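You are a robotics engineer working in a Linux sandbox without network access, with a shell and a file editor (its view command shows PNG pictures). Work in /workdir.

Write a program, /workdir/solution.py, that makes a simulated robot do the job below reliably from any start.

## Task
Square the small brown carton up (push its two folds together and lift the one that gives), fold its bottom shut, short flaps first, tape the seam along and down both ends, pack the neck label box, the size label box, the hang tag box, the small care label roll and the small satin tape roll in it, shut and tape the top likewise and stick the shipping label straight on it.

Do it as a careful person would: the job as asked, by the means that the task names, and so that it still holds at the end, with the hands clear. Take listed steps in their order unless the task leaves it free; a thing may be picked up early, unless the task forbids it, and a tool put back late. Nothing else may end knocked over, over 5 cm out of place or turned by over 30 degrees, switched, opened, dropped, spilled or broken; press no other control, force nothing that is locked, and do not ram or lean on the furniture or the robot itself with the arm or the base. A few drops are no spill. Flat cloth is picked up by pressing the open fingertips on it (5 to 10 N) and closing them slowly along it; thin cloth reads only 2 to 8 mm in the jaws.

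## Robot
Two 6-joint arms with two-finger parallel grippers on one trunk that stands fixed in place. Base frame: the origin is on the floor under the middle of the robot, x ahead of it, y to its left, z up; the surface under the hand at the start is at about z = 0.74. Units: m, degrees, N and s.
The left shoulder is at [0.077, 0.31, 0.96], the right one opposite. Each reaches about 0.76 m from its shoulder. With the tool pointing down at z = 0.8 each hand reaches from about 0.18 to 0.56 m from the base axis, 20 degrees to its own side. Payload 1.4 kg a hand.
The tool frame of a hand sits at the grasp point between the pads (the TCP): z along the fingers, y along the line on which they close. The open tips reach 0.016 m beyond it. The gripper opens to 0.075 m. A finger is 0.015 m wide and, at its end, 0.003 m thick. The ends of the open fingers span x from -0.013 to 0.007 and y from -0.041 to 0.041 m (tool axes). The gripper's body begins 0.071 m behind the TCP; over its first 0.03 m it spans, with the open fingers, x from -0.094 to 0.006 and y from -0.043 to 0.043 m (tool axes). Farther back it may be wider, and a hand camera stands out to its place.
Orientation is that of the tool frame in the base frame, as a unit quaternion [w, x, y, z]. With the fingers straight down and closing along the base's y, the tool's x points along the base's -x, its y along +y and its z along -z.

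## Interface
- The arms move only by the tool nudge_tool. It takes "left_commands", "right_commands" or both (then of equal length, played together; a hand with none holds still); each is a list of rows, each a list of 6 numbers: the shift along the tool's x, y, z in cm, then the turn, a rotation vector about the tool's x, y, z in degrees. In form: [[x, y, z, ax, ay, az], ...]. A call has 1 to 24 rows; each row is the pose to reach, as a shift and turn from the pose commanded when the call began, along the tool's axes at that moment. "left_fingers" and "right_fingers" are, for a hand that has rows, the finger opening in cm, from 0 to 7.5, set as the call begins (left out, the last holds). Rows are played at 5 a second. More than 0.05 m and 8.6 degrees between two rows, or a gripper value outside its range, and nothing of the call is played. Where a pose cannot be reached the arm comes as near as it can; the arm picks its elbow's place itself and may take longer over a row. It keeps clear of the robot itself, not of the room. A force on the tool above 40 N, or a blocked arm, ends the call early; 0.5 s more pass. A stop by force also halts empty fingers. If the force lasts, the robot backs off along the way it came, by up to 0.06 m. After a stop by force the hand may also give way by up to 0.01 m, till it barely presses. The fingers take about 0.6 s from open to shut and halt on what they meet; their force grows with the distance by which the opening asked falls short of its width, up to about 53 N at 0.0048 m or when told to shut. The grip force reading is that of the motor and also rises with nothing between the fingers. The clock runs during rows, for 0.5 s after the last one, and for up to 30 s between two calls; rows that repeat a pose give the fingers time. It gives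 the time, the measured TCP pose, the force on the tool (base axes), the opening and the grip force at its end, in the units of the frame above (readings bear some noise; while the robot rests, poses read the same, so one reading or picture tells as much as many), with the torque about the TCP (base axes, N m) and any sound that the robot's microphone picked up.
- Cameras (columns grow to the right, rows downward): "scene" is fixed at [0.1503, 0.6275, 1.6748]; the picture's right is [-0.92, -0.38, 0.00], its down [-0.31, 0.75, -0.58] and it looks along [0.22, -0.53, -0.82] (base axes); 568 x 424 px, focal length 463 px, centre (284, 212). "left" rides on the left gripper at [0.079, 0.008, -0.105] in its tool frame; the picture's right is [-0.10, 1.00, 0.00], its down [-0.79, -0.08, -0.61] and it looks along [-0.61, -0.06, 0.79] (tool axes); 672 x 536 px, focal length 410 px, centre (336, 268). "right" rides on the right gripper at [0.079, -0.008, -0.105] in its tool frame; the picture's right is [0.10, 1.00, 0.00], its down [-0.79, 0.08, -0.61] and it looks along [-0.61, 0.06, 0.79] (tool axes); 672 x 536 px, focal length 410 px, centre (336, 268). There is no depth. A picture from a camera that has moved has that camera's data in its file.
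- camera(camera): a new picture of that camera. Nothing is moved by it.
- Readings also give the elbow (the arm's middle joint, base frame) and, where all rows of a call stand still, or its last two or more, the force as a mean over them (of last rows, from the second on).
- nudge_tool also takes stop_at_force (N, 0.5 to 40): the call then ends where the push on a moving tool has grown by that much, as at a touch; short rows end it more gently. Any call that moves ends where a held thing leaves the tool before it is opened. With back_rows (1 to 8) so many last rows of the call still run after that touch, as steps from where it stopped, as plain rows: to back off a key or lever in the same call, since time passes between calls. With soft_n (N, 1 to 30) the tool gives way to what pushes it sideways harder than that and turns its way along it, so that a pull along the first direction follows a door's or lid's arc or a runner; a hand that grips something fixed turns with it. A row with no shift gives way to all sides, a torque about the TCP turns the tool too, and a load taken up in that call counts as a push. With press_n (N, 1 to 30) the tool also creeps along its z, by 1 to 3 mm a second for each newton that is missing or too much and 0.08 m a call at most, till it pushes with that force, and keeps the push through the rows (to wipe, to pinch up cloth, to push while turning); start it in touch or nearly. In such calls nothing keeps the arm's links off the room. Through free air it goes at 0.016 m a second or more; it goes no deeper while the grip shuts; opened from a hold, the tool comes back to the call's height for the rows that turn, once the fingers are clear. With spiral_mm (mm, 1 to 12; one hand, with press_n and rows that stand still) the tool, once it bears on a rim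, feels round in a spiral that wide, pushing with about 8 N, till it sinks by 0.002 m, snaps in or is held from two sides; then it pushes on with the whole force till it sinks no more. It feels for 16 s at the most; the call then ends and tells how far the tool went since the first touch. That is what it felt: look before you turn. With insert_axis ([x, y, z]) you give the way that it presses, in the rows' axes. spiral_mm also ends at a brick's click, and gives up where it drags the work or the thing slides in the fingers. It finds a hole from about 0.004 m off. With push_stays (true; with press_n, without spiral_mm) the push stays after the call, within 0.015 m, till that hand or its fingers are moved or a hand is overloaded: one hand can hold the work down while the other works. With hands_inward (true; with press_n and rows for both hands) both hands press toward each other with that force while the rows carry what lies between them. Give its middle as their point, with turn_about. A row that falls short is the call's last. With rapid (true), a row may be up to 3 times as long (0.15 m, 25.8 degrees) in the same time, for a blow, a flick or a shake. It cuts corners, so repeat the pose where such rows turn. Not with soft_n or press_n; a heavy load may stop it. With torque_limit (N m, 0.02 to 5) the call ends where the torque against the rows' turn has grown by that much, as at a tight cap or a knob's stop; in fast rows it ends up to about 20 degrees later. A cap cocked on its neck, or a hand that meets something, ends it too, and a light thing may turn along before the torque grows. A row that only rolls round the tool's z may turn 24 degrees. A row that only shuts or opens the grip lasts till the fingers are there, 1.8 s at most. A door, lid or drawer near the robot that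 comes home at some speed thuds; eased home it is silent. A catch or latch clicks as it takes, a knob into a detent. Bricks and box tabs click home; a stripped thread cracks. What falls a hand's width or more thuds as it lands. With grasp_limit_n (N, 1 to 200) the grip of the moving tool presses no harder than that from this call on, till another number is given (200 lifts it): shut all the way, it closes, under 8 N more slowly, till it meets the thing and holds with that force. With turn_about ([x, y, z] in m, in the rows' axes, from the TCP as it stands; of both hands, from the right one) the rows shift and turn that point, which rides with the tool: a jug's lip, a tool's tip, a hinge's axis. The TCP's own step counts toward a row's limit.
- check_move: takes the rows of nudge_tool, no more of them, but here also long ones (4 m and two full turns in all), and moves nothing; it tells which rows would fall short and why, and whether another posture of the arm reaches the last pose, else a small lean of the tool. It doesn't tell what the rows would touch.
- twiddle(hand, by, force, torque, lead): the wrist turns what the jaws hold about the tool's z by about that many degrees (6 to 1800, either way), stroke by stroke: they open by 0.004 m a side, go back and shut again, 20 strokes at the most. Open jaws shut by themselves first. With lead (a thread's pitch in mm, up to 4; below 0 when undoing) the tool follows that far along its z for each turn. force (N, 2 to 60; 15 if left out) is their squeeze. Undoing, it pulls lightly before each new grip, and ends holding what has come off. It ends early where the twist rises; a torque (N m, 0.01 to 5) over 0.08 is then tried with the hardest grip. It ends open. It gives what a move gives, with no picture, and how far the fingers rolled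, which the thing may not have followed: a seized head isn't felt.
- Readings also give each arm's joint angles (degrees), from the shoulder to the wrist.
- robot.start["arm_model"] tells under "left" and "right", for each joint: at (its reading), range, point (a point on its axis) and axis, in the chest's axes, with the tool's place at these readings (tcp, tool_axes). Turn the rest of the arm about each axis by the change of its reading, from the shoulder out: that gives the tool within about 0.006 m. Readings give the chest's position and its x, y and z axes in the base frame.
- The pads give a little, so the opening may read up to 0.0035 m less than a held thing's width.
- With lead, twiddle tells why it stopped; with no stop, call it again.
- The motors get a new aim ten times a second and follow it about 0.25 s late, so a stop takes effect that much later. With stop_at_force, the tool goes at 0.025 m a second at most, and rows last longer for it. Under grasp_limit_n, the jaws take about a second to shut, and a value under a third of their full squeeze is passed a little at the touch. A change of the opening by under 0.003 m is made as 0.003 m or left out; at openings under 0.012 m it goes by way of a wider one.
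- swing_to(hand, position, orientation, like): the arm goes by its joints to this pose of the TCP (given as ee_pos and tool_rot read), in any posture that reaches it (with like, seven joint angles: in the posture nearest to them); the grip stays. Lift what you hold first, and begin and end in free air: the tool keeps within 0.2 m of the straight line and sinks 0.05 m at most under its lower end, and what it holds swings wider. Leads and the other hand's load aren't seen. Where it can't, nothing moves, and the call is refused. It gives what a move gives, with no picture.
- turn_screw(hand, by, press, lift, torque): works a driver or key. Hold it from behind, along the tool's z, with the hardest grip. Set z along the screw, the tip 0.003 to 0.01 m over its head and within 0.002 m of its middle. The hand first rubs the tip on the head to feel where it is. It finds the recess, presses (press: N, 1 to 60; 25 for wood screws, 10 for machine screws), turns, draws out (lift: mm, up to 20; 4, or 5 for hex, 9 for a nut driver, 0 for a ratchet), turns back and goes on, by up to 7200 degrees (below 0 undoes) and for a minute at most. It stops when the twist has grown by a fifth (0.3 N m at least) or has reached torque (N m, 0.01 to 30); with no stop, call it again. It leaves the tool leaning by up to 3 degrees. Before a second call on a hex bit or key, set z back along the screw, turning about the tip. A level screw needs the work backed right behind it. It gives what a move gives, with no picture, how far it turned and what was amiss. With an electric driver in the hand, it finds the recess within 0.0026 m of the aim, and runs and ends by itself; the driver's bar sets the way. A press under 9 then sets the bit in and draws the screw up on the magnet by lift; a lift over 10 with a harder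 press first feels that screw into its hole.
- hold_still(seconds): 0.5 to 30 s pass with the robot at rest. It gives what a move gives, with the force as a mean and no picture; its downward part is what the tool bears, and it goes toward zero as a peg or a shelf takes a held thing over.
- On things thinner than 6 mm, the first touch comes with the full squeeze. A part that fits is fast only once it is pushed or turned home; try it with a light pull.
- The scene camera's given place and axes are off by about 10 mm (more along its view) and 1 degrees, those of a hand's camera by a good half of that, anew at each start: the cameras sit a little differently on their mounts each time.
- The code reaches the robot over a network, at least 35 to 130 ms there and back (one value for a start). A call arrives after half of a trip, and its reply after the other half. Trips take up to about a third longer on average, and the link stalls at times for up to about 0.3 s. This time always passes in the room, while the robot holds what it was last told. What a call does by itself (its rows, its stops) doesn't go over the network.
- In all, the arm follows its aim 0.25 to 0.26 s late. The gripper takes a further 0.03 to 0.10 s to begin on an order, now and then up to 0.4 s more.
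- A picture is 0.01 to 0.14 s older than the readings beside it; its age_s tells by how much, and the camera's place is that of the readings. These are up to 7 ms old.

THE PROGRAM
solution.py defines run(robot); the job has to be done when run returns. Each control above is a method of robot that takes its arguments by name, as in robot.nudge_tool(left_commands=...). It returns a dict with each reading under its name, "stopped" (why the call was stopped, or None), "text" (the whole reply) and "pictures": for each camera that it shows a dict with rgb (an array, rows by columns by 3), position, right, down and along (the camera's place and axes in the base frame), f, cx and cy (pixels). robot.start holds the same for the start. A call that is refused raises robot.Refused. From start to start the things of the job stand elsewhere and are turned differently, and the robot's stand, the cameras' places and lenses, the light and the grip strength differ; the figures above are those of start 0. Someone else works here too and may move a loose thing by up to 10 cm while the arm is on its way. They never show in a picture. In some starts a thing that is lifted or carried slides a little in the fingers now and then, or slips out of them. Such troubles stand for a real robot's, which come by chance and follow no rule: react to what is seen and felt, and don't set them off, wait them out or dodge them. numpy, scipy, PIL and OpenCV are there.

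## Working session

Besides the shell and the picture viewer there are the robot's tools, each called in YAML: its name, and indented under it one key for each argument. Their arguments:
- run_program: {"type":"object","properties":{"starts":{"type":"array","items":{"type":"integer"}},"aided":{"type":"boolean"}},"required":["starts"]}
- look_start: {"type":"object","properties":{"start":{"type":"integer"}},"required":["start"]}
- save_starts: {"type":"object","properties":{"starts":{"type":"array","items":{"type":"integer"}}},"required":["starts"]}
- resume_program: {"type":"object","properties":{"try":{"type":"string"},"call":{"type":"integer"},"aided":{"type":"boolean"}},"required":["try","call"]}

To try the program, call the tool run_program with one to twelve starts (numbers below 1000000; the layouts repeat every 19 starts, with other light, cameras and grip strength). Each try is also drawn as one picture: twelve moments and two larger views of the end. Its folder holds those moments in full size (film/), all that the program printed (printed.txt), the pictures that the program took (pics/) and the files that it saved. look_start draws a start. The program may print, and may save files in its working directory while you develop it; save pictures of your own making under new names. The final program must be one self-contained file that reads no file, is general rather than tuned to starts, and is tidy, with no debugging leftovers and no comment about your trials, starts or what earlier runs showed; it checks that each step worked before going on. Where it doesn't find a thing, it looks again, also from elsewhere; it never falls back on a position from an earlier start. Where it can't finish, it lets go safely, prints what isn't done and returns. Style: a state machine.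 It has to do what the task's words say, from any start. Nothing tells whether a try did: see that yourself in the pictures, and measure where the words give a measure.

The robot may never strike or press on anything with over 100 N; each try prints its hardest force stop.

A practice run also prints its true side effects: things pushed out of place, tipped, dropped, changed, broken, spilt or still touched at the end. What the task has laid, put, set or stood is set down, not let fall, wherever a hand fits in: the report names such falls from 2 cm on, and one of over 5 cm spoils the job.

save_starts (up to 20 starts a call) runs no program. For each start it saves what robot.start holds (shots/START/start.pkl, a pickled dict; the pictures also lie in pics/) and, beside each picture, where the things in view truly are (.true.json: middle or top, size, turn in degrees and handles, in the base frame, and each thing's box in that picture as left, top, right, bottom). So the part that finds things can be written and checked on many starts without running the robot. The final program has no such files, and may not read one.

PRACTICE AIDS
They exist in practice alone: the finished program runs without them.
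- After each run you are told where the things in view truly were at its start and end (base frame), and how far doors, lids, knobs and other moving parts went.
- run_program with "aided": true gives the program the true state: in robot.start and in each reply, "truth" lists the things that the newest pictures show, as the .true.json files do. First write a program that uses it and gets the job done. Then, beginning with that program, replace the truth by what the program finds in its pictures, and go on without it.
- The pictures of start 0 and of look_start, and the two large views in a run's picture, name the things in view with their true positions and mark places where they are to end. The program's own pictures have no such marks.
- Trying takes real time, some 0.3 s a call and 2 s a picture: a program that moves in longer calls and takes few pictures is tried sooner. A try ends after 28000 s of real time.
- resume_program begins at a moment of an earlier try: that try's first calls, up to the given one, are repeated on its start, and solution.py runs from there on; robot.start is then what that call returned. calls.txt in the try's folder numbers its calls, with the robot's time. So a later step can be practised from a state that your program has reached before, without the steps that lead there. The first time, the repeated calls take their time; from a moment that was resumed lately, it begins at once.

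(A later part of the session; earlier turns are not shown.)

```bash
cd /workdir; sed -n 308,335p src/k_job.py; cat src/j_layout.py
```

```text
        right = self.right
        gun = self.eyes.look(self.scene['tape gun'], [right])
        if near(gun, place, 0.02, 8):
            self.gun_home = self.gun_home or gun
            return True
        gun = self.approach(right, gun, raised(gun.frame @ TURNING_GRIP, 0.06), 0.05)
        start, end = gun.frame @ TURNING_GRIP, place.frame @ TURNING_GRIP
        self.grip(right, gun, start, HANDLE)
        self.gun_home = self.gun_home or gun
        self.play(right.to(raised(start, 0.02), raised(end, 0.02), end, step=0.012))
        self.release(right, 0.05)
        self.scene.note(place)
        self.lift(right, height=0.06)
        return False

    def park_gun(self):
        return self.fold_short_flaps if self.swing_gun(self.layout.parked) else self.park_gun

    def begin_fold(self, arm, fold):
        """Brings the slant of the fingers up to a flap from its outside; gives the flap's angle."""
        angle = min(getattr(self.carton, fold.flap), 40)
        T = fold.pose(self.carton, angle)
        outside = shifted(T, self.carton.toward(FLAPS[fold.flap] * 0.016))
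        self.move({arm: raised(outside, 0.018)}, 0.0)
        self.play(arm.to(outside, T, step=0.009, push=[ZERO]))
        return angle

    def press(self, arm, fold, *angles):
# --------------------------------------------------------------------------------- where each step takes place

SHIFTS = sorted(itertools.product(np.arange(-0.08, 0.061, 0.02), np.arange(-0.08, 0.161, 0.02), (0, -8, 8, 16)))
GOODS_TOP = TABLE + 0.048


def gap(points, boxes):
    return box_gaps(points[None], 0.0, boxes).min()


def low(points):
    return KDTree(np.vstack([points[points[:, 2] < GOODS_TOP, :2], (9, 9)]))


class Layout:
    """Chooses a station for each step, within reach and clear of what must stay."""

    def __init__(self, rig, scene):
        self.arms = self.left, self.right = rig.arms
        self.scene, self.table = scene, rig.table
        gun = scene['tape gun']
        self.fixed = scene.boxes(scene['carton'], gun, *GOODS)
        self.parked = self.parking(gun)
        self.before, after = self.fixed + gun.boxes(), self.fixed + self.parked.boxes()
        self.stood = self.station(Carton(0.39, 0.02, -3, 'inverted', HANGING), self.shaping, self.before)
        self.blank = self.station(Carton(0.42, 0.01, -3), self.erecting, self.before)
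        self.bottom = self.station(Carton(0.41, -0.02, 43, 'inverted', 90), self.closing, after)
        self.spit = self.station(Carton(0.39, 0.01, 0, 'inverted', 90), self.turning, after)
        self.top = self.station(Carton(0.41, -0.02, 43, 'upright', 90), self.closing, after)
        cartons = passing(sheared(self.stood), self.bottom) + passing(self.bottom, self.spit)
        points = [lattice(carton.boxes()) for carton in cartons]
        for cartons, reaches in (self.erecting(self.blank), self.shaping(self.stood), self.closing(self.bottom),
                                 self.turning(self.spit)):
            points += [lattice(carton.boxes()) for carton in cartons] + [reach.points() for reach in reaches]
        self.needed = np.vstack(points)

    def merit(self, cartons, reaches, boxes):
        points = lattice([box for carton in cartons for box in carton.boxes()], 0.04)
        value = min(1.0, gap(points, TRUNK + boxes) / 0.02,
                    1 + self.table.margin(np.array([carton.over(0, 0, 0) for carton in cartons])).min() / 0.04 - 3)
        return min([value] + [reach.ease(boxes) for reach in reaches])

    def station(self, nominal, script, boxes):
        def cost(carton):
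            return 4 * math.dist(carton.place[:2], nominal.place[:2]) + abs(carton.yaw - nominal.yaw) / 60

        return easiest([nominal.placed(nominal.place + shift) for shift in SHIFTS],
                       lambda carton: self.merit(*script(carton), boxes), cost)[0]

    def workable(self, carton):
        """Whether the carton can be shut and taped where it stands."""
        return self.merit(*self.closing(carton), self.fixed + self.parked.boxes()) > 0

    def erecting(self, blank):
        walls = (2, 30, 70, OVERBEND)
        reaches = [Reach(self.left, [fence_pose(blank, wall) for wall in walls]),
                   Reach(self.right, [arc_pose(blank, wall) for wall in walls], GAUGE),
                   Reach(self.right, sum(self.righting(replace(blank, wall=SPRUNG)), []), 0.06)]
        hanging = passing(self.stood.placed(blank.place), self.stood, 0.04, 12)
        return [replace(blank, wall=wall) for wall in walls] + hanging, reaches

    def righting(self, tube):
        ways = {slant: righting_poses(tube, self.stood, slant) for slant in range(20, 46, 5)}
        return ways[easiest(ways, lambda slant: Reach(self.right, sum(ways[slant], []), 0.06).ease([]),
                            lambda slant: abs(slant - 30) / 60)[0]]

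    def shaping(self, stood):
        standing = [stood, replace(stood, yaw=stood.yaw - 5, wall=90.0), sheared(stood)]
        return standing, [Reach(arm, [pinch_pose(arm, each, 0.01) for each in standing], 0.04) for arm in self.arms]

    def closing(self, carton):
        reaches = [Reach(arm, [pinch_pose(arm, carton, 0.01)], 0.04) for arm in self.arms]
        for arm, folds in ((self.right, (RIGHT_FOLD, LEFT_FOLD)), (self.left, (FAR_FOLD, NEAR_FOLD))):
            reaches += [Reach(arm, [fold.pose(carton, angle) for angle in (0, 20, 45, 95)])
                        for fold in folds]
        way = [*TAPE_START[:2], TAPE_RISE[3], *TAPE_FALL[[0, 2]], TAPE_CUT[-1]]
        reaches += [Reach(self.right, [BRIDGE.pose(carton, 100), pin_pose(carton)]),
                    Reach(self.right, [taping_pose(carton, *row[:3]) for row in way], HANDLE, GUN_BALLS)]
        return [carton], reaches + self.caging(carton)

    def caging(self, carton):
        return [Reach(arm, [cage_pose(arm, carton), cage_pose(arm, carton, 0.015, 0.04)], 0.05) for arm in self.arms]

    def turning(self, carton):
        upright = replace(carton, stance='upright')
        stages = ((SPIT_GRIP, 0, 0.02), (SPIT_CLEAR, 0), (SPIT_CLEAR, 80), (SPIT_CLEAR, SPIT_ROLL),
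                  (SPIT_DOWN, SPIT_ROLL), (SPIT_DOWN, SPIT_ROLL, 0.025))
        reaches = [Reach(arm, [spit_pose(arm, carton, *stage) for stage in stages]) for arm in self.arms]
        reaches += [Reach(arm, [pinch_pose(arm, upright, 0.01)], 0.04) for arm in self.arms]
        berths = [(good, BERTHS[good.name]) for good in GOODS]
        reaches.append(Reach(self.left, [Grasp(self.left, good, berth.pitch, berth.offset).pose(
            berth.holding(good, upright)) for good, berth in berths], 0.06))
        return [carton, upright], reaches + self.caging(carton)

    def labelling(self, carton):
        """Where the shut carton is to stand and how the label is held, so that it can be both peeled and laid."""
        label, feeder = self.scene['shipping label'], self.scene['label feeder']
        boxes = self.scene.boxes(carton, label, feeder)

        @functools.lru_cache(None)
        def peeling(hold):
            way = hold.peeling(label)
            return min(Reach(self.right, way, 0.03, gap=0.012).ease(boxes + carton.boxes()),
                       Reach(self.right, way, 0.03, gap=0.002).clearance(feeder.boxes()))

        @functools.lru_cache(None)
        def standing(place):
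            reaches = [Reach(self.left, [dab_pose(place, along) for along in (-0.04, 0.06)])]
            if place is not carton:
                reaches += self.caging(carton) + self.caging(place)
            return self.merit([place, *passing(carton, place, 0.03, 12)], reaches, boxes + feeder.boxes())

        def merit(option):
            place, hold = option
            if peeling(hold) < 0:
                return peeling(hold) - 9
            laying = Reach(self.right, hold.laying(place), 0.015, gap=0.01)
            return min(peeling(hold), standing(place), laying.ease(boxes + feeder.boxes() + place.boxes()))

        def cost(option):
            place, hold = option
            return (0.3 * (place is not carton) + abs(place.yaw - carton.yaw) / 300 + abs(hold.slant + 20) / 300
                    + math.dist(place.place[:2], carton.place[:2]) + (hold.peel + hold.lay - 46) / 200)

        holds = [LabelHold(*values) for values in itertools.product(range(-60, 46, 15), (1, -1), (18, 30), (28, 38))]
        places = itertools.product((0.41, 0.37), (-0.02, 0.04), (25, 10, -5, -20))
        return easiest(itertools.product([carton, *map(carton.placed, places)], holds), merit, cost)[0]

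    def parking(self, gun):
        """Where the gun waits, turned so that the wrist can take it the way round that taping needs."""
        shape = apply(inverse(gun.frame), lattice(gun.boxes()))

        def merit(place):
            grips = [place.frame @ grip for grip in (TURNING_GRIP, TAPING_GRIP)]
            value = min(Reach(self.right, grips + [raised(T, 0.05) for T in grips], 0.05).ease(self.fixed),
                        self.table.margin(place.at(0.04, 0, 0)) / 0.06,
                        1.5 + self.table.margin(apply(place.frame, shape)).min() / 0.06)
            way = [T @ inverse(TURNING_GRIP) for T in line(gun.frame @ TURNING_GRIP, grips[0], 0.03, 15)]
            return min(value, gap(np.vstack([apply(T, shape) for T in way]), self.fixed) / 0.025)

        def cost(place):
            inward = apply(place.frame, shape)[:, 1].max() + 0.35
            return math.dist(place.place[:2], gun.place[:2]) + 4 * max(0, inward) + abs(place.yaw - gun.yaw) / 500

        spots = itertools.product(np.arange(-0.1, 0.53, 0.025), np.arange(-0.7, -0.39, 0.025))
        places = [Gun(x, y, gun.yaw + wrap(self.right.bearing(vec(x, y)) + turn - gun.yaw))
                  for x, y in spots for turn in (76, 90, -76)]
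        return easiest(places, merit, cost)[0]

    def route(self, blank):
        """The places through which the flat carton is dragged to its station."""
        end = self.blank
        vias = (blank, replace(blank, yaw=end.yaw), replace(end, yaw=blank.yaw), replace(blank, y=end.y))
        routes = [passing(blank, via, turn=3) + passing(via, end, turn=3) for via in vias]
        return min(routes, key=lambda route: len(route) / 2000 + sum(
            max(0, 0.015 - gap(lattice(carton.boxes(), 0.04), self.before)) for carton in route))

    def keep_out(self, blank):
        """The points near the table that the carton and the hands pass before the packing."""
        points = np.vstack([self.needed, *(lattice(carton.boxes()) for carton in (blank, *self.route(blank)))])
        return low(points)

    def dragging(self, arm, route):
        options = [(k / 50 + abs(turn) / 200, drag_poses(arm, route, spot, turn))
                   for k, spot in enumerate(DRAG_SPOTS[arm.name]) for turn in (0, -45, 45)]
        return easiest(options, lambda option: Reach(arm, option[1]).ease(self.before),
                       lambda option: option[0])[0][1]

    def anchor(self, carton):
        """The way of pinning the carton that leaves most room for the gun and the arm that holds it."""
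        motion = rolling(self.right, carton, [*TAPE_FALL, *TAPE_CUT[1:]], 0.02)
        gun, walls = Body(self.right, motion.rows, HANDLE, GUN_BALLS, motion.push), self.scene.boxes(carton)

        def merit(T):
            ease = Reach(self.left, [T]).ease(FIXTURES + walls)
            if ease < 0:
                return ease - 1
            hand = Body(self.left, self.left.postures(T)[0], 0.0, pushes=[np.r_[ANCHOR_PUSH, ZERO]])
            return min(ease, hand.gap_to(gun).min() / 0.02)

        return easiest(anchor_poses(carton), merit)[0]


def grasps(arm, good, boxes, pitches=(10, 25, -5, 40, 52, -20), offsets=(0.0,), skews=(0.0,)):
    """The ways in which an arm can take a good as it stands, the plainest first."""
    bearing = arm.bearing(good.place)
    along = bearing + wrap(good.yaw - bearing, 180)
    yaws = [bearing + turn for turn in (0, -30, 30, -60, 60, -90, 90)] if good.round else [along, along + 180]
    for skew, offset, yaw, pitch in itertools.product(skews, offsets, yaws, pitches):
        grasp = Grasp(arm, replace(good, yaw=yaw), pitch, offset, skew)
        if grasp.reach().ease(boxes) > 0.6:
            yield grasp


class Stowage:
    """Keeps the goods that wait to be packed out of the way, and where the left hand can fetch them."""
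    DIRECT, HANDY, AWKWARD, STRANDED = range(4)

    def __init__(self, layout, waiting, carton, keep_out=None):
        self.arms, self.scene, self.table = layout.arms, layout.scene, layout.table
        self.waiting, self.carton = [self.scene[name] for name in waiting], carton
        self.keep_out = keep_out or low(lattice(carton.boxes()))

    def later(self, good):
        """What is on the table when it is this good's turn."""
        packed = self.waiting[:[other.name for other in self.waiting].index(good.name) + 1]
        return self.scene.boxes(self.carton, *packed) + self.carton.boxes()

    def fetching(self, good, boxes):
        """How easily the good is then fetched, and the grasp."""
        berth, (left, right) = BERTHS[good.name], self.arms
        for grade, ways in enumerate((grasps(left, good, boxes, [berth.pitch], [berth.offset]),
                                      grasps(left, good, boxes), grasps(right, good, boxes))):
            for grasp in ways:
                return grade, grasp
        return self.STRANDED, None

    def in_the_way(self, good, margin=0.012):
        return self.keep_out.query(lattice(good.boxes())[:, :2])[0].min() < margin

    def misplaced(self):
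        return [good for good in self.waiting
                if self.in_the_way(good) or self.fetching(good, self.later(good))[0] == self.STRANDED]

    def takings(self, good):
        """Some ways to take a good now, with either hand."""
        boxes, end = self.scene.boxes(good), good.size[0] / 2 - 0.014
        odd = {} if good.round else {'offsets': (0.0, -end, end), 'skews': (0, -15, 15, -25, 25)}
        ways = [grasp for arm in self.arms for grasp in itertools.islice(grasps(arm, good, boxes, **odd), 6)]
        return sorted(ways, key=lambda grasp: abs(grasp.skew) / 10 + bool(grasp.offset))

    def places(self, good):
        """Free places on the table for a good, turned in various ways."""
        left, points = self.arms[0], lattice(TRUNK[:1] + self.scene.boxes(good, self.table))
        taken = KDTree(points[points[:, 2] < TABLE + 0.2, :2])
        spots = np.array(list(itertools.product(np.arange(0.2, 0.74, 0.02), np.arange(-0.4, 0.6, 0.02))))
        spots = spots[(self.table.margin(spots) > 0.03) & (taken.query(spots)[0] > 0.045)]
        for spot, turn in itertools.product(spots, (0,) if good.round else (0, -30, 30, -60, 60)):
            place = good.placed((*spot, left.bearing(spot) + turn))
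            outline = place.solids()[0] if good.round else lattice(place.boxes(), 0.05)
            fresh = math.dist(spot, good.place[:2]) > 0.02 or abs(wrap(place.yaw - good.yaw, 180)) > 20
            if fresh and taken.query(outline[:, :2])[0].min() > 0.026 and self.table.margin(outline).min() > 0.01:
                yield place

    def relocation(self, good):
        """A grasp and a better place for a good, or None."""
        def badness(place):
            if self.in_the_way(place, 0.012 if place is good else 0.02):
                return 9
            hindering = any(lane.query(lattice(place.boxes())[:, :2])[0].min() < 0.015 for lane in lanes)
            return (0, 1, 2, 8)[self.fetching(place, later)[0]] + 1.5 * hindering

        def carrying(place):
            for grasp, turn in itertools.product(takings, (0, -40, 40) if good.round else (0, 180)):
                bearing = grasp.arm.bearing(place.place)
                there = replace(place, yaw=bearing + turn + (0 if good.round else wrap(place.yaw - bearing, 180)))
                if grasp.reach(there).ease(now) > 0.8:
                    return grasp, there
            return None

        def merit(place):
            value = badness(place)
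            return 1.0 - value if value < present and carrying(place) else -99.0

        def cost(place):
            return math.dist(place.place[:2], good.place[:2]) + 2 * max(0, 0.08 - self.table.margin(place.place))

        earlier = itertools.takewhile(lambda other: other.name != good.name, self.waiting)
        fetchings = [self.fetching(other, self.later(other))[1] for other in earlier if not self.in_the_way(other)]
        lanes = [low(grasp.reach().points()) for grasp in fetchings if grasp]
        now, later, takings = self.scene.boxes(good), self.later(good), self.takings(good)
        present, places = badness(good), list(self.places(good))
        place, value = easiest(places, merit, cost) if takings and places else (None, -99)
        return carrying(place) if value > -90 else None
```

```bash
cd /workdir; cat src/i_handling.py
```

```text
# ------------------------------------------------------------------------------ how the hands take the carton

DRAG_SPOTS = {'left': [(x, y) for y in (0.06, 0.0) for x in (-0.03, -0.08, 0.03, 0.09)],
              'right': [(x, y) for y in (-0.19, -0.14) for x in (0.0, -0.06, 0.05, 0.1)]}
AJAR, OVERBEND, SPRUNG, HANGING, SHUT = 6, 110, 55, 44, 64
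GAUGE = 0.014


def drag_poses(arm, blanks, spot, turn):
    """The fingertips on one spot of the flat carton, as it passes through these places."""
    points = [blank.over(*spot, 0.009) for blank in blanks]
    return [tip_at(down(arm.bearing(point) + turn, 14 * cos(turn), -14 * sin(turn)), point) for point in points]


def fence_pose(tube, wall):
    """The left fingertips against the left fold of the lying tube; the hand leans off the rising wall."""
    lean = np.interp(wall, (20, 60, 100), (-24, -30, -52))
    return tip_at(down(tube.yaw, 0, lean), tube.over(0, LENGTH / 2 + 0.003, 0.003))


def arc_pose(tube, wall):
    """The right hand at the right fold, which rises on an arc.

    A flat carton gives only to a push at the very height of its crease. The leading fingertip is there
    when the other finger stands on the table. A tube that is a little open takes the side of the finger.
    """
    rise = CARD + WIDTH * sin(wall)
    lean, low = (24, 0) if tube.wall < AJAR else (np.interp(wall, (7, 30, 130), (-8, 0, 30)), min(rise, 0.012))
    R = down(tube.yaw, 0, lean)
    return tip_at(R, tube.over(0, -LENGTH / 2 - WIDTH * cos(wall), rise - low) - R @ EY * (GAUGE / 2 + 0.003))


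def squeeze(arm, tube, wall):
    """The push along the line between the two folds that bends the creases at this angle of the walls."""
    force = np.interp(wall, (7, 14, 25, 35, 50, 70, 100), (21, 16, 11, 8, 5.5, 4, 3))
    if arm.side > 0:
        return tube.toward(-EY) * force * cos(0.4 * wall) - EZ * min(wall / 30, 1.5)
    return tube.toward((0, cos(0.4 * wall), -sin(0.4 * wall))) * force


def righting_poses(tube, stood, slant):
    """The way in to the upper bottom flap of the lying tube, and the swing that stands it up."""
    def hand(pitch, yaw, point):
        return tip_at(rot_z(yaw) @ rot(EY, pitch) @ rot_z(slant) @ axes(EX, -EY), point)

    start = tube.over(-0.097, -WIDTH * cos(tube.wall), 1.5 * CARD + WIDTH * sin(tube.wall))
    end = stood.at(*stood.across / 2)
    entry = [hand(35, tube.yaw, start + tube.toward(d)) for d in ((-0.06, 0, 0.04), (-0.035, -0.01, 0), ZERO)]
    swing = [hand(35, tube.yaw, start + EZ * 0.045)]
    for pitch, height in ((42, 0.24), (60, 0.275), (80, 0.265), (93, 0.245), (93, 0.222)):
        share = np.interp(pitch, (35, 80), (0, 1))
        x, y, _ = start + (end - start) * share
        swing.append(hand(pitch, tube.yaw + (stood.yaw - tube.yaw) * share, vec(x, y, TABLE + height)))
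    return entry, swing


def pinch_pose(arm, carton, lift=0.0):
    """The fingers about the standing short flap on the arm's side."""
    point = carton.at(0, arm.side * (LENGTH + CARD) / 2, SHORT_HINGE + FLAP - 0.028 + lift)
    return tip_at(down(carton.yaw + carton.wall - 90, 35), point)


def passing(start, end, step=0.015, turn=4.0):
    """The states through which a carton passes, the last one included."""
    def state(carton):
        return vec(carton.x, carton.y, carton.yaw, carton.yaw + carton.wall)

    return [replace(end.placed(values), wall=values[3] - values[2])
            for values in steps(state(start), state(end), vec(step, step, turn, turn))]


def sheared(stood):
    """The standing tube pushed past square, to the stop of its folds, so that it then stays square."""
    return replace(stood, x=stood.x + 0.027, y=stood.y + 0.01, yaw=stood.yaw - 33, wall=138.0)


@dataclass(frozen=True)
class Fold:
    """Folds a flap by pressing the slanted edge of the shut fingers down on its free edge.

    The push is nearly vertical, so it pins the carton rather than shoving it. Lean, pitch and force are
    given at the flap angles KNOTS; bias is the share of the force that goes along the flap's edge, and
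    overlap is how far the fingertips lie in from that edge in the end.
    """
    flap: str
    along: float
    leans: tuple
    pitches: tuple
    forces: tuple
    bias: float = 0.0
    overlap: float = 0.021
    KNOTS, TILTS = (0, 17, 45, 58, 80, 92), (16, 18, 18, 16, 6, 0)

    @property
    def short(self):
        return self.flap in ('left', 'right')

    def normal(self, angle):
        return FLAPS[self.flap] * cos(angle) + EZ * sin(angle)

    def point(self, angle, out):
        """A point on the outside of the flap, that far from its hinge."""
        o = FLAPS[self.flap]
        span, hinge, way = (LENGTH, SHORT_HINGE, EX) if self.short else (WIDTH, LONG_HINGE, EY)
        return (o * (span + CARD) / 2 + EZ * hinge + way * self.along
                + self.normal(angle + 90) * out + self.normal(angle) * 0.002)

    def pose(self, carton, angle):
        o = FLAPS[self.flap]
        lean, pitch = (np.interp(angle, self.KNOTS, values) for values in (self.leans, self.pitches))
        R = rot(-EY if self.short else -EX, pitch) @ axes(o * sin(lean) - EZ * cos(lean), o)
        lower = -np.sign(R[2, 1]) * min(1, pitch / 10)
        slant = vec(-0.677, 0.13 * lower, -0.736)
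        rise, run = R @ slant @ EZ, -R @ slant @ o
        overlap = np.interp(angle, (45, 75), (0.021, self.overlap))
        flush, out = 90 - azimuth((run, rise)), FLAP - overlap * math.hypot(run, rise)
        touch = self.point(min(angle, flush), FLAP) + self.point(max(angle, flush), out) - self.point(flush, out)
        return carton.frame @ pose(R, touch - R @ (vec(-0.003, 0.003 * lower, 0.017) + overlap * slant))

    def push(self, carton, angle):
        tilt, force = (np.interp(angle, self.KNOTS, values) for values in (self.TILTS, self.forces))
        way = -FLAPS[self.flap] * sin(tilt) - EZ * cos(tilt) + (EX if self.short else EY) * self.bias
        return carton.toward(way) * force

    def press(self, arm, carton, start, end):
        angles = steps(start, end, 6.5)
        return arm.along([self.pose(carton, a) for a in angles], [self.push(carton, a) for a in angles])


RIGHT_FOLD = Fold('right', -0.01, (26,) * 6, (24, 22, 18.5, 17, 14.5, 12.5), (2.5, 6.5, 4.8, 4, 3.5, 3.5), -0.12)
LEFT_FOLD = Fold('left', -0.023, (30, 30, 30, 30, 34, 37), (18, 15, 9.5, 7, 3, 3), (2.5, 6.5, 4.8, 4, 6, 6), 0, 0.015)
BRIDGE = Fold('left', -0.017, (31,) * 6, (6,) * 6, (3.5,) * 6, 0, 0.015)
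FAR_FOLD = Fold('far', 0.084, (13, 13, 10, 5, -3, -5), (47, 48, 55, 60, 61, 60), (3, 9.5, 6.8, 6, 6.2, 7))
NEAR_FOLD = Fold('near', 0.055, (21, 21, 21, 22, 31, 35.5), (25, 25, 21, 18, 12, 12), (3, 10, 6.8, 6.6, 7.4, 8.4))


def pin_pose(carton):
    """The right fingertips on the far flap, to keep it shut while the near one is folded."""
    return tip_at(down(carton.yaw, 38, 30), carton.at(0.035, -0.085, LID))


def cage_pose(arm, carton, out=0.0, up=0.0):
    """The half open fingers about a corner of the shut carton; the two hands take opposite corners."""
    pitch, inset = (22, 0.013) if arm.side > 0 else (31, 0.011)
    corner = vec(-WIDTH / 2 - CARD, LENGTH / 2 + CARD, 0) + unit(EX - EY) * (inset - out)
    point = carton.at(*corner * arm.side + EZ * (LID - 0.019 + up))
    return tip_at(rot(rot_z(arm.bearing(point)) @ -EY, pitch) @ down(carton.yaw - 45), point)


SPIT_GRIP, SPIT_CLEAR, SPIT_DOWN, SPIT_ROLL = 0.105, 0.15, 0.074, 165


def spit_pose(arm, carton, height, roll, out=0.0):
    """The shut fingertips on an end wall, by which the hands roll the carton over as on a spit."""
    z = -arm.side * EY * cos(15) + (EX * sin(55) - EZ * cos(55)) * sin(15)
    R = rot_z(carton.yaw) @ axes(z, rot(EY, roll - 60) @ -EZ)
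    return tip_at(R, carton.over(0, arm.side * (LENGTH / 2 + CARD + out), height))


# ------------------------------------------------------------------- how they take the gun, goods and label

HOVER = 0.045
TURNING_GRIP = pose(rot(EY, -12) @ np.diag([-1.0, 1, -1]), (-0.085, -0.019, -0.003))
TAPING_GRIP = pose(np.diag([1.0, -1, -1]), (-0.037, -0.019, -0.005))
ROLLER = vec(0.1415, -0.0505, 0)
GUN_LOAD, GUN_SAG, HANDLE = (0.45, vec(0.062, -0.01, 0)), vec(0.002, 0.002, 0.007), 0.022
GUN_BALLS = np.array([(*apply(inverse(TAPING_GRIP), ball[:3]), ball[3]) for ball in (
    *((0.038 + 0.03 * cos(a), 0.008 + 0.03 * sin(a), 0, 0.03) for a in range(0, 360, 60)),
    *((*ROLLER[:2], z, 0.014) for z in (-0.015, 0.015)), (0.12, -0.03, 0, 0.028),
    *((x, -0.019, 0, 0.02) for x in (-0.14, -0.11, -0.08, -0.05)))])

# The roller's way: its place along the seam and over the top, the gun's lean, and the push along and up.
TAPE_START = np.array([(-0.16, 0, -10, 0, 0), (-0.14, -0.04, -10, 0, 0), (-0.1255, -0.04, -10, 1, 0.5)])
TAPE_CATCH = np.array([(-0.1255, -0.04, -10, 5, 0.5), (-0.1255, -0.028, -10, 5, 1)])
TAPE_RISE = np.array([TAPE_CATCH[-1], (-0.1255, -0.004, -8, 3.5, 0), (-0.1255, 0.016, -5, 0, 0),
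                      (-0.106, 0.02, 0, 0, 0), (-0.104, 0.012, 0, 0, -5), (-0.03, 0.012, 5, 1, -5)])
TAPE_FALL = np.array([TAPE_RISE[-1], (0.025, 0.012, 20, 0, -5), (0.07, 0.012, 59, 0, -5), (0.1, 0.012, 59, 0, -5),
                      (0.112, 0.012, 59, 0, -3), (0.13, 0.004, 59, 0, 0), (0.13, -0.012, 59, 0, 0),
                      (0.1255, -0.012, 59, -5.4, -1.2), (0.1255, -0.033, 59, -5.4, -0.9)])
TAPE_CUT = np.array([TAPE_FALL[-1], (0.1255, -0.046, 59, -5.4, -0.7), (0.1255, -0.046, 59, 0, 0),
                     (0.14, -0.046, 59, 0, 0)])


def taping_pose(carton, along, over, lean):
    R = np.column_stack([(0, -sin(lean), -cos(lean)), (0, -cos(lean), sin(lean)), -EX])
    return shifted(carton.frame @ pose(R, vec(0, along, LID + over) - R @ ROLLER) @ TAPING_GRIP, GUN_SAG)


def rolling(arm, carton, way, step):
    rows = [row for a, b in zip(way, way[1:]) for row in steps(a, b, vec(step, step, 5, 9, 9))]
    poses = [taping_pose(carton, *row[:3]) for row in rows]
    forces = [carton.toward((0, *row[3:])) for row in rows]
    lever = apply(inverse(TAPING_GRIP), ROLLER)
    return arm.along(poses, [np.r_[force, np.cross(T[:3, :3] @ lever, force)] for T, force in zip(poses, forces)])


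ANCHOR_PUSH = -16 * EZ


def anchor_poses(carton):
    """Ways for the left hand to pin the carton beside the seam while the gun rolls down the left end."""
    return [tip_at(down(carton.yaw + yaw, pitch) @ rot_z(roll), carton.at(0.06, 0.091, LID))
            for yaw in (-112, -120, -104, -127) for pitch in (57, 64, 50) for roll in (-30, -15, -45, 0)]


@dataclass(frozen=True)
class Grasp:
    """A hand about a good, across its width; the fingers point along its x, that far beyond its middle.

    A hand that comes askew turns the good into line as it shuts.
    """
    arm: Arm
    good: Good
    pitch: float
    offset: float = 0.0
    skew: float = 0.0

    @property
    def opening(self):
        return OPEN if self.skew else min(OPEN, self.good.size[1] + 0.022)

    def aligned(self, good):
        x, y, _ = good.over(self.offset, 0, 0) - rot_z(good.yaw + self.skew) @ EX * self.offset
        return good.placed((x, y, good.yaw + self.skew))

    def pose(self, good):
        point = good.at(self.offset + 0.007 * math.tan(rad(max(self.pitch, 0))), 0, good.size[2] - 0.016)
        return tip_at(down(good.yaw, self.pitch), point)

    def reach(self, good=None):
        T = self.pose(good or self.aligned(self.good))
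        return Reach(self.arm, [T, raised(T, 0.03)], self.opening, gap=0.006)


@dataclass(frozen=True)
class Berth:
    """A good's place on the carton's middle line: how far right of its middle and how far above its floor."""
    along: float
    layer: float
    pitch: float
    offset: float

    def holding(self, good, carton):
        x, y, z = carton.over(0, -self.along, 2 * CARD + 0.0005 + self.layer)
        return replace(good, x=x, y=y, yaw=carton.yaw - 90, base=z)


BERTHS = {'neck label box': Berth(0.058, 0, 46, 0.018), 'size label box': Berth(0.069, 0.034, 46, 0.007),
          'hang tag box': Berth(-0.044, 0, -3, 0.031), 'care label roll': Berth(-0.004, 0.036, 3, 0),
          'satin tape roll': Berth(-0.066, 0.036, -7, 0)}


def threaded(arm, start, width, held, carton):
    """Poses from inside the carton up past its standing flaps, each as clear of them as reach allows."""
    changes = np.array(list(itertools.product(np.linspace(-1, 1, 5), (-1, 0, 1), np.linspace(-1, 1, 5), (-1, 0, 1))))
    ahead, aside, boxes, poses = carton.toward(EY), carton.toward(EX), carton.boxes()[:8], [start]
    shifts = changes[:, :2] @ (0.01 * ahead, 0.004 * aside) + EZ * 0.018
    turns = turned(changes[:, 2:] @ (5 * aside, 2 * ahead))
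    while poses[-1][2, 3] < TABLE + 0.235:
        R, p = turns @ poses[-1][:3, :3], poses[-1][:3, 3] + shifts
        Q, room = arm.solve(R, p)
        gaps = box_gaps(*arm.balls(Q, width, held), boxes).min(1)
        merit = (np.minimum(gaps, 0.016) / 0.003 + np.minimum(room, 12) / 2
                 + np.minimum(arm.solve(R, p + EZ * 0.04)[1], 12) / 8 - 0.1 * (changes ** 2).sum(1))
        poses.append(pose(R[np.argmax(merit)], p[np.argmax(merit)]))
    return poses


LABEL_FREE, LABEL_ACROSS = 0.083, 0.038


@dataclass(frozen=True)
class LabelHold:
    """The right hand pinching the label's end, turned by slant in its plane, with the camera to one side.

    The label slopes down from the fingers, by one angle as it is peeled off and by another as it is laid.
    """
    slant: float
    side: int
    peel: float
    lay: float

    def pose(self, yaw, slope, point):
        return tip_at(rot_z(yaw) @ rot(EY, slope) @ rot_z(self.slant) @ axes(EX, EY * self.side), point)

    def peeling(self, label):
        """The way in to the overhanging end of the label, and the way off the feeder with it."""
        T = self.pose(label.yaw, self.peel, label.at(0.05 - LABEL_FREE, 0, 0))
        return [shifted(T, EZ * up - T[:3, 2] * back) for back, up in ((0.035, 0), (0, 0), (0.02, 0.02), (0.03, 0.07))]

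    def laying(self, carton):
        """The way down till the free end lies on the far flap, and the way out once the fingers are open."""
        point = carton.at(LABEL_ACROSS, 0.05 - LABEL_FREE * cos(self.lay), LID + LABEL_FREE * sin(self.lay))
        T, back = self.pose(carton.yaw + 90, self.lay, point), rot_z(carton.yaw + self.slant / 2) @ -EY
        return [shifted(T, EZ * up + back * out) for out, up in ((0, 0.04), (0, -0.008), (0.038, 0), (0.06, 0.04))]

    def balls(self):
        T = inverse(self.pose(0, 0, ZERO))
        return np.array([(*apply(T, vec(x, y, 0)), 0.015) for x in (0.025, 0.05, 0.075) for y in (-0.022, 0.022)])


def stuck_label(carton):
    x, y, z = carton.at(LABEL_ACROSS, 0, LID)
    return Label(x, y, carton.yaw + 90, z)


def dab_pose(carton, along, across=0.0):
    return tip_at(down(carton.yaw - 90, 40), carton.at(LABEL_ACROSS + across, along, LID))
```

```bash
cd /workdir; cat src/e_models.py
```

```text
# ------------------------------------------------------------------------------------ the things of the job

class Colour(enum.IntFlag):
    FLOOR, TABLE, CARD, TAPE, RED, PINK, GREEN, YELLOW, BLUE, WHITE, DARK = (1 << k for k in range(11))


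@dataclass(frozen=True)
class Thing:
    """Something on the table: solids are its shape, marks the part of that in its colour, boxes what arms avoid."""
    x: float
    y: float
    yaw: float
    other_colours, period, supports = Colour.WHITE, 180, ()

    @property
    def frame(self):
        return pose(rot_z(self.yaw), (self.x, self.y, TABLE))

    @property
    def place(self):
        return vec(self.x, self.y, self.yaw)

    def placed(self, place):
        return replace(self, x=float(place[0]), y=float(place[1]), yaw=float(place[2]))

    def at(self, *point):
        return apply(self.frame, vec(*point))

    def over(self, *point):
        """A point in level axes that start on the table under the thing."""
        return vec(self.x, self.y, TABLE) + rot_z(self.yaw) @ point

    def toward(self, direction):
        return rot_z(self.yaw) @ direction

    def solids(self):
        return [corners(box) for box in self.boxes()]

    def marks(self):
        return self.solids()

    def turns(self, point):
        """The ways in which it may be turned if it stands at a point."""
        return range(-self.period // 2, self.period // 2, 20)

    def unknowns(self, spreads):
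        """What a fit may vary, and by about how much."""
        return spreads

    def points(self):
        return np.vstack(self.marks())


LENGTH, WIDTH, CARD, FLAP = 0.22, 0.15, 0.0035, 0.0765
LONG_HINGE, SHORT_HINGE, LID = 0.0505, 0.0465, 0.0523
FLAPS = {'near': -EX, 'right': -EY, 'far': EX, 'left': EY}


@dataclass(frozen=True)
class Carton(Thing):
    """A tube of four walls with a flap at either end of each.

    Its frame sits in the middle of the tube: y along the seam to the left, z toward the end that is being
    worked on. The stance is 'lying' (on a long wall, whose middle is x and y), 'inverted' (on its open top
    flaps) or 'upright'. wall is the angle at the corners of the tube; a flap is at 90 when it is shut.
    """
    stance: str = 'lying'
    wall: float = 2.0
    near: float = 0.0
    right: float = 0.0
    far: float = 0.0
    left: float = 0.0
    name, colour, other_colours = 'carton', Colour.CARD | Colour.TAPE, Colour.DARK

    @property
    def across(self):
        return vec(sin(self.wall), -cos(self.wall), 0) * WIDTH

    def frame(self):
        if self.stance == 'lying':
            R = rot_z(self.yaw) @ np.column_stack([EZ, EY, -EX])
            return pose(R, vec(self.x, self.y, TABLE + CARD) + R @ self.across / 2)
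        height = LID if self.stance == 'upright' else LONG_HINGE + FLAP
        return pose(rot_z(self.yaw), (self.x, self.y, TABLE + height))

    def shut(self):
        return replace(self, **dict.fromkeys(FLAPS, 90.0))

    def opened(self):
        return replace(self, **dict.fromkeys(FLAPS, 0.0))

    def turned_over(self):
        """It has much the same outline either way up: bottom shut and up, or top open and up."""
        if self.stance == 'inverted':
            return replace(self.opened(), stance='upright', wall=180 - self.wall)
        return replace(self.shut(), stance='inverted', wall=180 - self.wall)

    def unknowns(self, spreads):
        return spreads if self.stance == 'lying' else {'wall': 2.5, **spreads}

    def panels(self):
        """Middles, axes and half sizes of the four walls, the four upper and the four lower flaps."""
        along = np.array([-EY, unit(self.across), EY, -unit(self.across)])
        out = np.cross(along, EZ)
        middle = np.array([-self.across, -EY * LENGTH, self.across, EY * LENGTH]) / 2
        half, hinge = vec(LENGTH, WIDTH, LENGTH, WIDTH) / 2, vec(LONG_HINGE, SHORT_HINGE, LONG_HINGE, SHORT_HINGE)
        ones = np.ones(4)
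        parts = [(middle + out * CARD / 2, np.tile(EZ, (4, 1)), out, half, hinge)]
        lower = 90.0 * ones if self.stance == 'upright' else 0 * ones
        for up, angles in ((EZ, vec(self.near, self.right, self.far, self.left)), (-EZ, lower)):
            c, s = cos(angles)[:, None], sin(angles)[:, None]
            way, face = up * c - out * s, out * c + up * s
            parts.append((middle + out * CARD / 2 + np.outer(hinge, up) + way * FLAP / 2, way, face,
                          half - 0.00275, ones * FLAP / 2))
        centres, ways, faces, lengths, heights = (np.concatenate(column) for column in zip(*parts))
        R = self.frame[:3, :3] @ np.stack([np.cross(ways, faces), ways, faces], 2)
        return apply(self.frame, centres), R, np.column_stack([lengths, heights, np.full(12, CARD / 2)])

    def solids(self):
        centres, R, halves = self.panels()
        return list(centres[:, None] + (SIGNS * halves[:, None]) @ R.transpose(0, 2, 1))

    def boxes(self):
        return [(pose(R, centre), half) for centre, R, half in zip(*self.panels())]


@dataclass(frozen=True)
class Good(Thing):
    """A box or a roll to be packed; base is the height of its underside."""
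    name: str = ''
    size: tuple = ()
    colour: Colour = Colour.WHITE
    round: bool = False
    base: float = TABLE

    @property
    def frame(self):
        return pose(rot_z(self.yaw), (self.x, self.y, self.base))

    def boxes(self):
        length, width, height = self.size
        return [block((-length / 2, -width / 2, 0), (length / 2, width / 2, height), self.frame)]

    def solids(self):
        if self.round:
            return [apply(self.frame, cylinder(0, 0, self.size[0] / 2, 0, self.size[2]))]
        return super().solids()

    def turns(self, point):
        return [self.yaw] if self.round else super().turns(point)

    def unknowns(self, spreads):
        return {key: spread for key, spread in spreads.items() if key != 'yaw' or not self.round}

    def balls(self, tool):
        """Balls that cover it, in the frame of a tool that holds it."""
        points = apply(inverse(tool), lattice([(T, half - 0.012) for T, half in self.boxes()], 0.04))
        return np.c_[points, np.full(len(points), 0.014)]


class PrintedRoll(Good):
    """A roll whose own colour is too like the table's; it is known by the mouth of its card core."""

    def marks(self):
        return [apply(self.frame, cylinder(0, 0, 0.0222, self.size[2], self.size[2]))]


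GOODS = (Good(0, 0, 0, 'neck label box', (0.09, 0.05, 0.034), Colour.GREEN),
         Good(0, 0, 0, 'size label box', (0.075, 0.045, 0.03), Colour.YELLOW),
         Good(0, 0, 0, 'hang tag box', (0.095, 0.052, 0.036), Colour.BLUE),
         PrintedRoll(0, 0, 0, 'care label roll', (0.055, 0.055, 0.032), Colour.CARD, True),
         Good(0, 0, 0, 'satin tape roll', (0.055, 0.055, 0.032), Colour.PINK, True))


@dataclass(frozen=True)
class Gun(Thing):
    """The tape gun, lying on its side; its frame is in its middle, with x from the handle to the roller."""
    base: float = TABLE
    name, colour, other_colours, period = 'tape gun', Colour.RED | Colour.PINK, Colour.TAPE | Colour.CARD, 360

    @property
    def frame(self):
        return pose(rot_z(self.yaw), (self.x, self.y, self.base + 0.029))

    def marks(self):
        return [corners(block((-0.151, -0.03, -0.012), (-0.023, -0.008, 0.012), self.frame)),
                apply(self.frame, cylinder(0.038, 0.008, 0.037, 0.025, 0.025))]

    def boxes(self):
        return [block(low, high, self.frame) for low, high in (
            ((-0.154, -0.03, -0.029), (-0.01, -0.008, 0.018)), ((-0.017, -0.047, -0.029), (0.093, 0.063, 0.029)),
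            ((0.06, -0.063, -0.029), (0.154, 0.0, 0.027)))]


@dataclass(frozen=True)
class Feeder(Thing):
    """What the shipping label lies on; it has the label's place."""
    name, colour = 'label feeder', Colour.DARK

    def boxes(self):
        return [block((-0.027, -0.06, 0), (0.093, 0.06, 0.075), self.frame)]


@dataclass(frozen=True)
class Label(Thing):
    """The shipping label; x runs from the end that overhangs the feeder to the end that lies on it."""
    z: float = TABLE + 0.075
    name, colour, supports = 'shipping label', Colour.WHITE, (Feeder, Carton)

    @property
    def frame(self):
        return pose(rot_z(self.yaw), (self.x, self.y, self.z))

    def boxes(self):
        return [block((-0.0513, -0.033, 0), (0.0513, 0.033, 0), self.frame)]


@dataclass(frozen=True)
class Board(Thing):
    """The instruction board, which leans back along x from the middle of its foot."""
    name, colour, other_colours, period = 'board', Colour.WHITE, ~Colour.WHITE, 360

    def marks(self):
        return [corners(self.slab(0.003))]

    def boxes(self):
        return [self.slab(0.15)]

    def turns(self, point):
        return azimuth(point) + np.arange(-40, 41, 20)

    def slab(self, thickness):
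        return block((0, -0.213, 0), (thickness, 0.213, 0.341), self.frame @ pose(rot(EY, 29.7), ZERO))


@dataclass(frozen=True)
class Table(Thing):
    """The table top, with x toward its back. Its boxes are the walls and furniture that may stand round it."""
    name, colour = 'table', Colour.TABLE

    def boxes(self):
        return [block(low, high, self.frame) for low, high in (
            ((0.38, -0.9, -0.1), (0.7, 0.9, 1)), ((-0.06, -0.9, -0.1), (0.38, -0.61, 1)),
            ((-0.06, 0.61, -0.1), (0.38, 0.9, 1)))]

    def solids(self):
        return []

    def margin(self, points):
        """How far inside the table's edge each point lies."""
        local = (points[..., :2] - (self.x, self.y)) @ rot_z(self.yaw)[:2, :2]
        return (vec(0.35, 0.6) - np.abs(local)).min(-1)


class Scene(dict):
    """The things on the table by name, as they were last seen or left."""

    def note(self, thing):
        self[thing.name] = thing
        return thing

    def others(self, *things):
        return [other for other in self.values() if all(other.name != thing.name for thing in things)]

    def boxes(self, *without):
        return [box for other in self.others(*without) for box in other.boxes()]
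```

```bash
cd /workdir; cat src/h_eyes.py
```

```text
# ------------------------------------------------------------------------------------------ finding things

PLACE = {'x': 0.015, 'y': 0.015, 'yaw': 6}
HINT, MATCH, SURE = 0.3, 0.55, 0.75
UNSEEN = [block((0.17, -0.9, TABLE), (1.1, 0.9, 0.87)), block((0.62, -0.9, TABLE), (1.1, 0.9, 1.1)),
          block((0.42, -0.9, TABLE), (1.1, -0.58, 1.7))]
SURVEY = (((0.36, 0.36), (0.36, -0.47)), ((0.6, 0.32), (0.62, -0.36)), ((0.42, 0.1), (0.62, -0.08)))
OUTSKIRTS = ((0.45, -0.62), (0.2, -0.62), (0.0, -0.65), (0.7, -0.55), (0.38, -0.2), (0.3, 0.52), (0.55, 0.52),
             (0.25, 0.15), (0.72, 0.1))


def find(thing, views, spreads, others):
    """Searches whole pictures for a thing; its best fit and how well that matches."""
    evidence = [Evidence(view, thing, others) for view in views]
    marks = [apply(inverse(pose(rot_z(thing.yaw), (thing.x, thing.y, 0))), mark) for mark in thing.marks()]
    points = np.vstack(marks)
    middle, size = (points.min(0) + points.max(0)) / 2, np.ptp(points[:, :2], axis=0).max()
    parts = [mark.mean(0) for mark in marks] if len(marks) < 3 else [middle]

    def guess(point, yaw, part=middle):
        return thing.placed((*(point - rot_z(yaw) @ part)[:2], yaw))

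    def promise(point):
        near = sorted(evidence, key=lambda item: -item.amount(point, size / 2))[:3]
        guesses = [guess(point, yaw, part) for yaw in thing.turns(point) for part in parts]
        covers = [sum(item.overlap(each.marks()) for item in near) for each in guesses]
        order = np.argsort(covers)[::-1]
        area = sum(item.view.cover(guesses[order[0]].marks()).sum() for item in near)
        return max(covers) / (1 + area), [guesses[k] for k in order[:4]], near

    spreads = thing.unknowns({**spreads, 'x': size / 6, 'y': size / 6, 'yaw': 15})
    patches = [(abs(math.log(count / (1 + item.view.cover(guess(point, 0).marks()).sum()))), point)
               for item in evidence for point, count in item.view.blobs(item.score > 0, middle[2])]
    spots, best = [], (thing, 0.0)
    for misfit, point in sorted(patches, key=lambda patch: patch[0]):
        if misfit < 1.5 and len(spots) < 30 and all(math.dist(point, spot) > size / 3 for spot in spots):
            spots.append(point)
    for _, guesses, near in sorted(map(promise, spots), key=lambda lead: -lead[0])[:4]:
        rough = max((search(each, near, spreads) for each in guesses), key=lambda result: result[1])[0]
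        best = max(best, refine(rough, near, spreads), key=lambda result: result[1])
        if best[1] > SURE:
            break
    return best


def find_table(views):
    """Fits the table top to the places that show its colour and to those that show the floor round it."""
    cells = np.stack(np.meshgrid(np.arange(-40, 120), np.arange(-100, 100), 0, indexing='ij'), -1)[:, :, 0] / 100
    top, floor = (sum(lookup(view.has(colour), view.pixels(cells + TABLE * EZ)).astype(int) for view in views)
                  for colour in (Colour.TABLE, Colour.FLOOR))
    top, floor = np.float32(top > 3 * floor), np.float32(floor > top)
    offsets = np.moveaxis(np.mgrid[-80:81, -80:81], 0, -1) / 100

    def fitted(yaw):
        depth = Table(0, 0, yaw).margin(offsets)
        inside, rim = np.float32(depth > 0), np.float32(np.abs(depth) < 0.04)
        score = (cv2.filter2D(top, -1, inside * (0.1 + 0.3 * rim), borderType=cv2.BORDER_CONSTANT)
                 + cv2.filter2D(floor, -1, rim * (1 - inside) - inside, borderType=cv2.BORDER_CONSTANT))
        return score.max(), Table(*cells.reshape(-1, 3)[score.argmax(), :2], yaw)

    score, table = max(map(fitted, np.arange(-60, 61, 1.5)), key=lambda result: result[0])
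    if score < 500:
        raise Setback('the table was not seen')
    return table


def patch(x, y):
    return lattice([block((x - 0.15, y - 0.15, TABLE), (x + 0.15, y + 0.15, TABLE))], 0.075)


class Eyes:
    """Takes the hand cameras to where they see things, and keeps the scene up to date."""

    def __init__(self, rig, scene):
        self.rig, self.scene = rig, scene

    def shoot(self, subjects, boxes, distances=(0.42, 0.56), elevations=(50, 88), earlier=(), side=EZ):
        """A picture by each arm of the points given for it, rather from one side and not as the earlier ones."""
        goals = {}
        for arm, points in subjects.items():
            other = self.rig.other(arm)
            Q, cameras, shown = viewpoints(arm, points, distances, elevations, boxes,
                                           Body(other, goals[other], OPEN) if other in goals else at_rest(other))
            novelty = np.min([np.linalg.norm(cameras[:, :3, 3] - view.camera[:3, 3], axis=1) for view in earlier]
                             + [np.full(len(Q), 0.15)], axis=0)
            merit = 4 * shown + 8 * novelty - cameras[:, :3, 2] @ side - np.abs(Q - arm.aim).max(1) / 150
            if len(Q):
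                goals[arm] = Q[np.argmax(merit)]
        if goals:
            self.rig.travel(goals, boxes, grip=OPEN, rest=1)
        return [self.rig.photograph(arm) for arm in goals]

    def survey(self):
        """Calibrates the arms against the flat carton and finds every thing."""
        self.scene.clear()
        views = [view for spots in SURVEY
                 for view in self.shoot({arm: patch(*spot) for arm, spot in zip(self.rig.arms, spots)}, UNSEEN)]
        blank = self.rough_blank(views)
        for arm in self.rig.arms:
            views += self.walk_round(arm, blank)
        self.scene.note(calibrate(self.rig.arms, views, blank))
        self.scene.note(find_table(views))
        board, quality = find(Board(0, 0, 0), views, {}, self.scene.values())
        if quality > HINT:
            self.scene.note(board)
        plainest_first = sorted(GOODS, key=lambda good: isinstance(good, PrintedRoll))
        for thing in (Gun(0.45, -0.5, 0), Label(0.6, -0.3, 0), *plainest_first):
            self.seek(thing, views, self.rig.arms, UNSEEN)
        label = self.scene['shipping label']
        self.scene.note(label.placed(self.scene.note(self.feeder_under(label, views)).place))

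    @staticmethod
    def feeder_under(label, views):
        """The feeder is at that end of the label where the pictures show least else than its dark colour."""
        def doubt(feeder):
            pixels = [view.flags[view.cover(feeder.solids()) & ~view.cover(label.solids(), 3) & view.clear]
                      for view in views]
            return np.mean(np.concatenate(pixels) != int(feeder.colour))

        return min((Feeder(label.x, label.y, wrap(label.yaw + turn)) for turn in (0, 180)), key=doubt)

    @staticmethod
    def rough_blank(views):
        """The flat carton is by far the largest patch of card."""
        patches = [(size * math.dist(point, view.camera[:3, 3]) ** 2, point) for view in views
                   for point, size in view.blobs(view.has(Colour.CARD), TABLE)]
        if not patches:
            raise Setback('the flat carton was not found')
        point = max(patches, key=lambda each: each[0])[1]
        evidence = [Evidence(view, Carton(0, 0, 0)) for view in views]
        guesses = [Carton(*(point + rot_z(yaw) @ EY * WIDTH / 2)[:2], yaw) for yaw in range(-50, 51, 25)]
        return max((search(guess, evidence, {'x': 0.04, 'y': 0.04, 'yaw': 15}) for guess in guesses),
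                   key=lambda result: result[1])[0]

    def walk_round(self, arm, blank):
        """Pictures of the flat carton from postures as unlike each other as can be."""
        other = self.rig.other(arm)
        self.rig.travel({other: other.rest}, UNSEEN)
        points = np.array([blank.at(0, y, z) for y in np.linspace(-0.185, 0.185, 6) for z in (-0.127, 0.127)])
        Q, _, shown = viewpoints(arm, points, (0.27, 0.48), (38, 88), UNSEEN, at_rest(other))
        if not len(Q):
            raise Setback('the flat carton cannot be looked at')
        Q, chosen, views = Q[shown >= min(0.7, np.percentile(shown, 80))], [arm.aim], []
        for _ in range(8):
            unlike = np.linalg.norm((Q[:, None] - np.array(chosen)) * (1.5, 1.5, 1, 1, 1.5, 0.6), axis=2).min(1)
            chosen.append(Q[np.argmax(unlike)])
        while len(chosen) > 1:
            nearest = 1 + np.argmin(np.abs(np.array(chosen[1:]) - arm.aim).max(1))
            self.rig.travel({arm: chosen.pop(nearest)}, UNSEEN, rest=1)
            views.append(self.rig.photograph(arm))
        return views

    def seek(self, thing, views, arms, boxes):
        """Finds a thing in the pictures at hand, or else looks over the table for it, adding to them."""
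        def nearest(spot):
            return min(arms, key=lambda arm: math.dist(arm.root[:2], spot))

        spots = sorted([*OUTSKIRTS, *sum(SURVEY, ())], key=lambda spot: math.dist(spot, thing.place[:2]))
        new, others = views, self.scene.others(thing)
        while True:
            found, quality = find(thing, new, {}, others) if new else (None, 0.0)
            if HINT < quality < SURE:
                closer = self.inspect(found, [nearest(found.place[:2])], boxes, earlier=views)
                found, quality = find(thing, closer, {}, others)
                views += closer
            if quality > MATCH:
                return self.scene.note(found)
            if not spots:
                raise Setback(f'the {thing.name} was not found')
            spot = spots.pop(0)
            new = self.shoot({nearest(spot): patch(*spot)}, boxes + self.scene.boxes(), (0.36, 0.56), earlier=views)
            views += new

    def inspect(self, thing, arms, boxes, further=0.0, earlier=()):
        """Pictures of a thing from as near as shows the whole of it."""
        points = thing.points()[::3 if isinstance(thing, Carton) else 1]
        size = np.ptp(points, axis=0).max()
        distances = (0.17 + 0.45 * size + further, 0.3 + 0.6 * size + further)
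        return self.shoot(dict.fromkeys(arms, points), boxes + self.scene.boxes(), distances, (40, 80), earlier)

    def match(self, states, views, spreads):
        """The thing as the pictures show it, starting from the states that it may be in; or None."""
        others, best = self.scene.others(states[0]), (None, MATCH)
        for fitting, state in itertools.product((fit, find), states):
            found, quality = fitting(state, views, state.unknowns(spreads), others)
            if quality > best[1]:
                best = replace(found, yaw=state.yaw + wrap(found.yaw - state.yaw, state.period)), quality
            if best[0] and state is states[-1]:
                return self.scene.note(best[0])
        return None

    def sight(self, thing, arms, otherwise=(), **spreads):
        """A thing that is expected in that state, or else in others, or None; spreads name what may differ."""
        views = []
        self.scene.note(thing)
        for further in (0.0, 0.08):
            views += self.inspect(thing, arms, [], further, views)
            found = views and self.match([thing, *otherwise], views, {**PLACE, **spreads})
            if found:
                return found
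        return None

    def look(self, thing, arms, otherwise=(), **spreads):
        """Like sight, but a thing that is not where it was is searched for."""
        found = self.sight(thing, arms, otherwise, **spreads)
        if not found and isinstance(thing, Carton):
            raise Setback('the carton does not look as it should')
        return found or self.seek(thing, [], arms, [])

    def glance(self, thing, arm):
        """A last look from where the hand hovers, in case the thing has been moved meanwhile; None if unsure."""
        spreads = thing.unknowns({**PLACE, 'base': 0.003})
        found, quality = fit(thing, [self.rig.photograph(arm)], spreads, self.scene.others(thing))
        if quality < SURE:
            return None
        self.scene.note(replace(found, base=TABLE))
        return found

    def taped(self, points, aside, normal, tint, arm):
        """Whether the points on the carton are by tint redder than the card aside, or glint; None if unseen."""
        for view in self.shoot({arm: points}, self.scene.boxes(), (0.2, 0.36), (20, 85), side=3 * unit(normal + EZ)):
            beside = np.vstack([points + aside, points - aside])
            facing = unit(view.camera[:3, 3] - points.mean(0)) @ normal > 0.2
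            if facing and min(view.shows(points), view.shows(beside)) > 0.4:
                red, green, blue = np.log(view.colours(points) / np.median(view.colours(beside), axis=0)).T
                return bool(np.mean((red - green > tint) | (blue > 0.25)) > 0.8)
        return None
```

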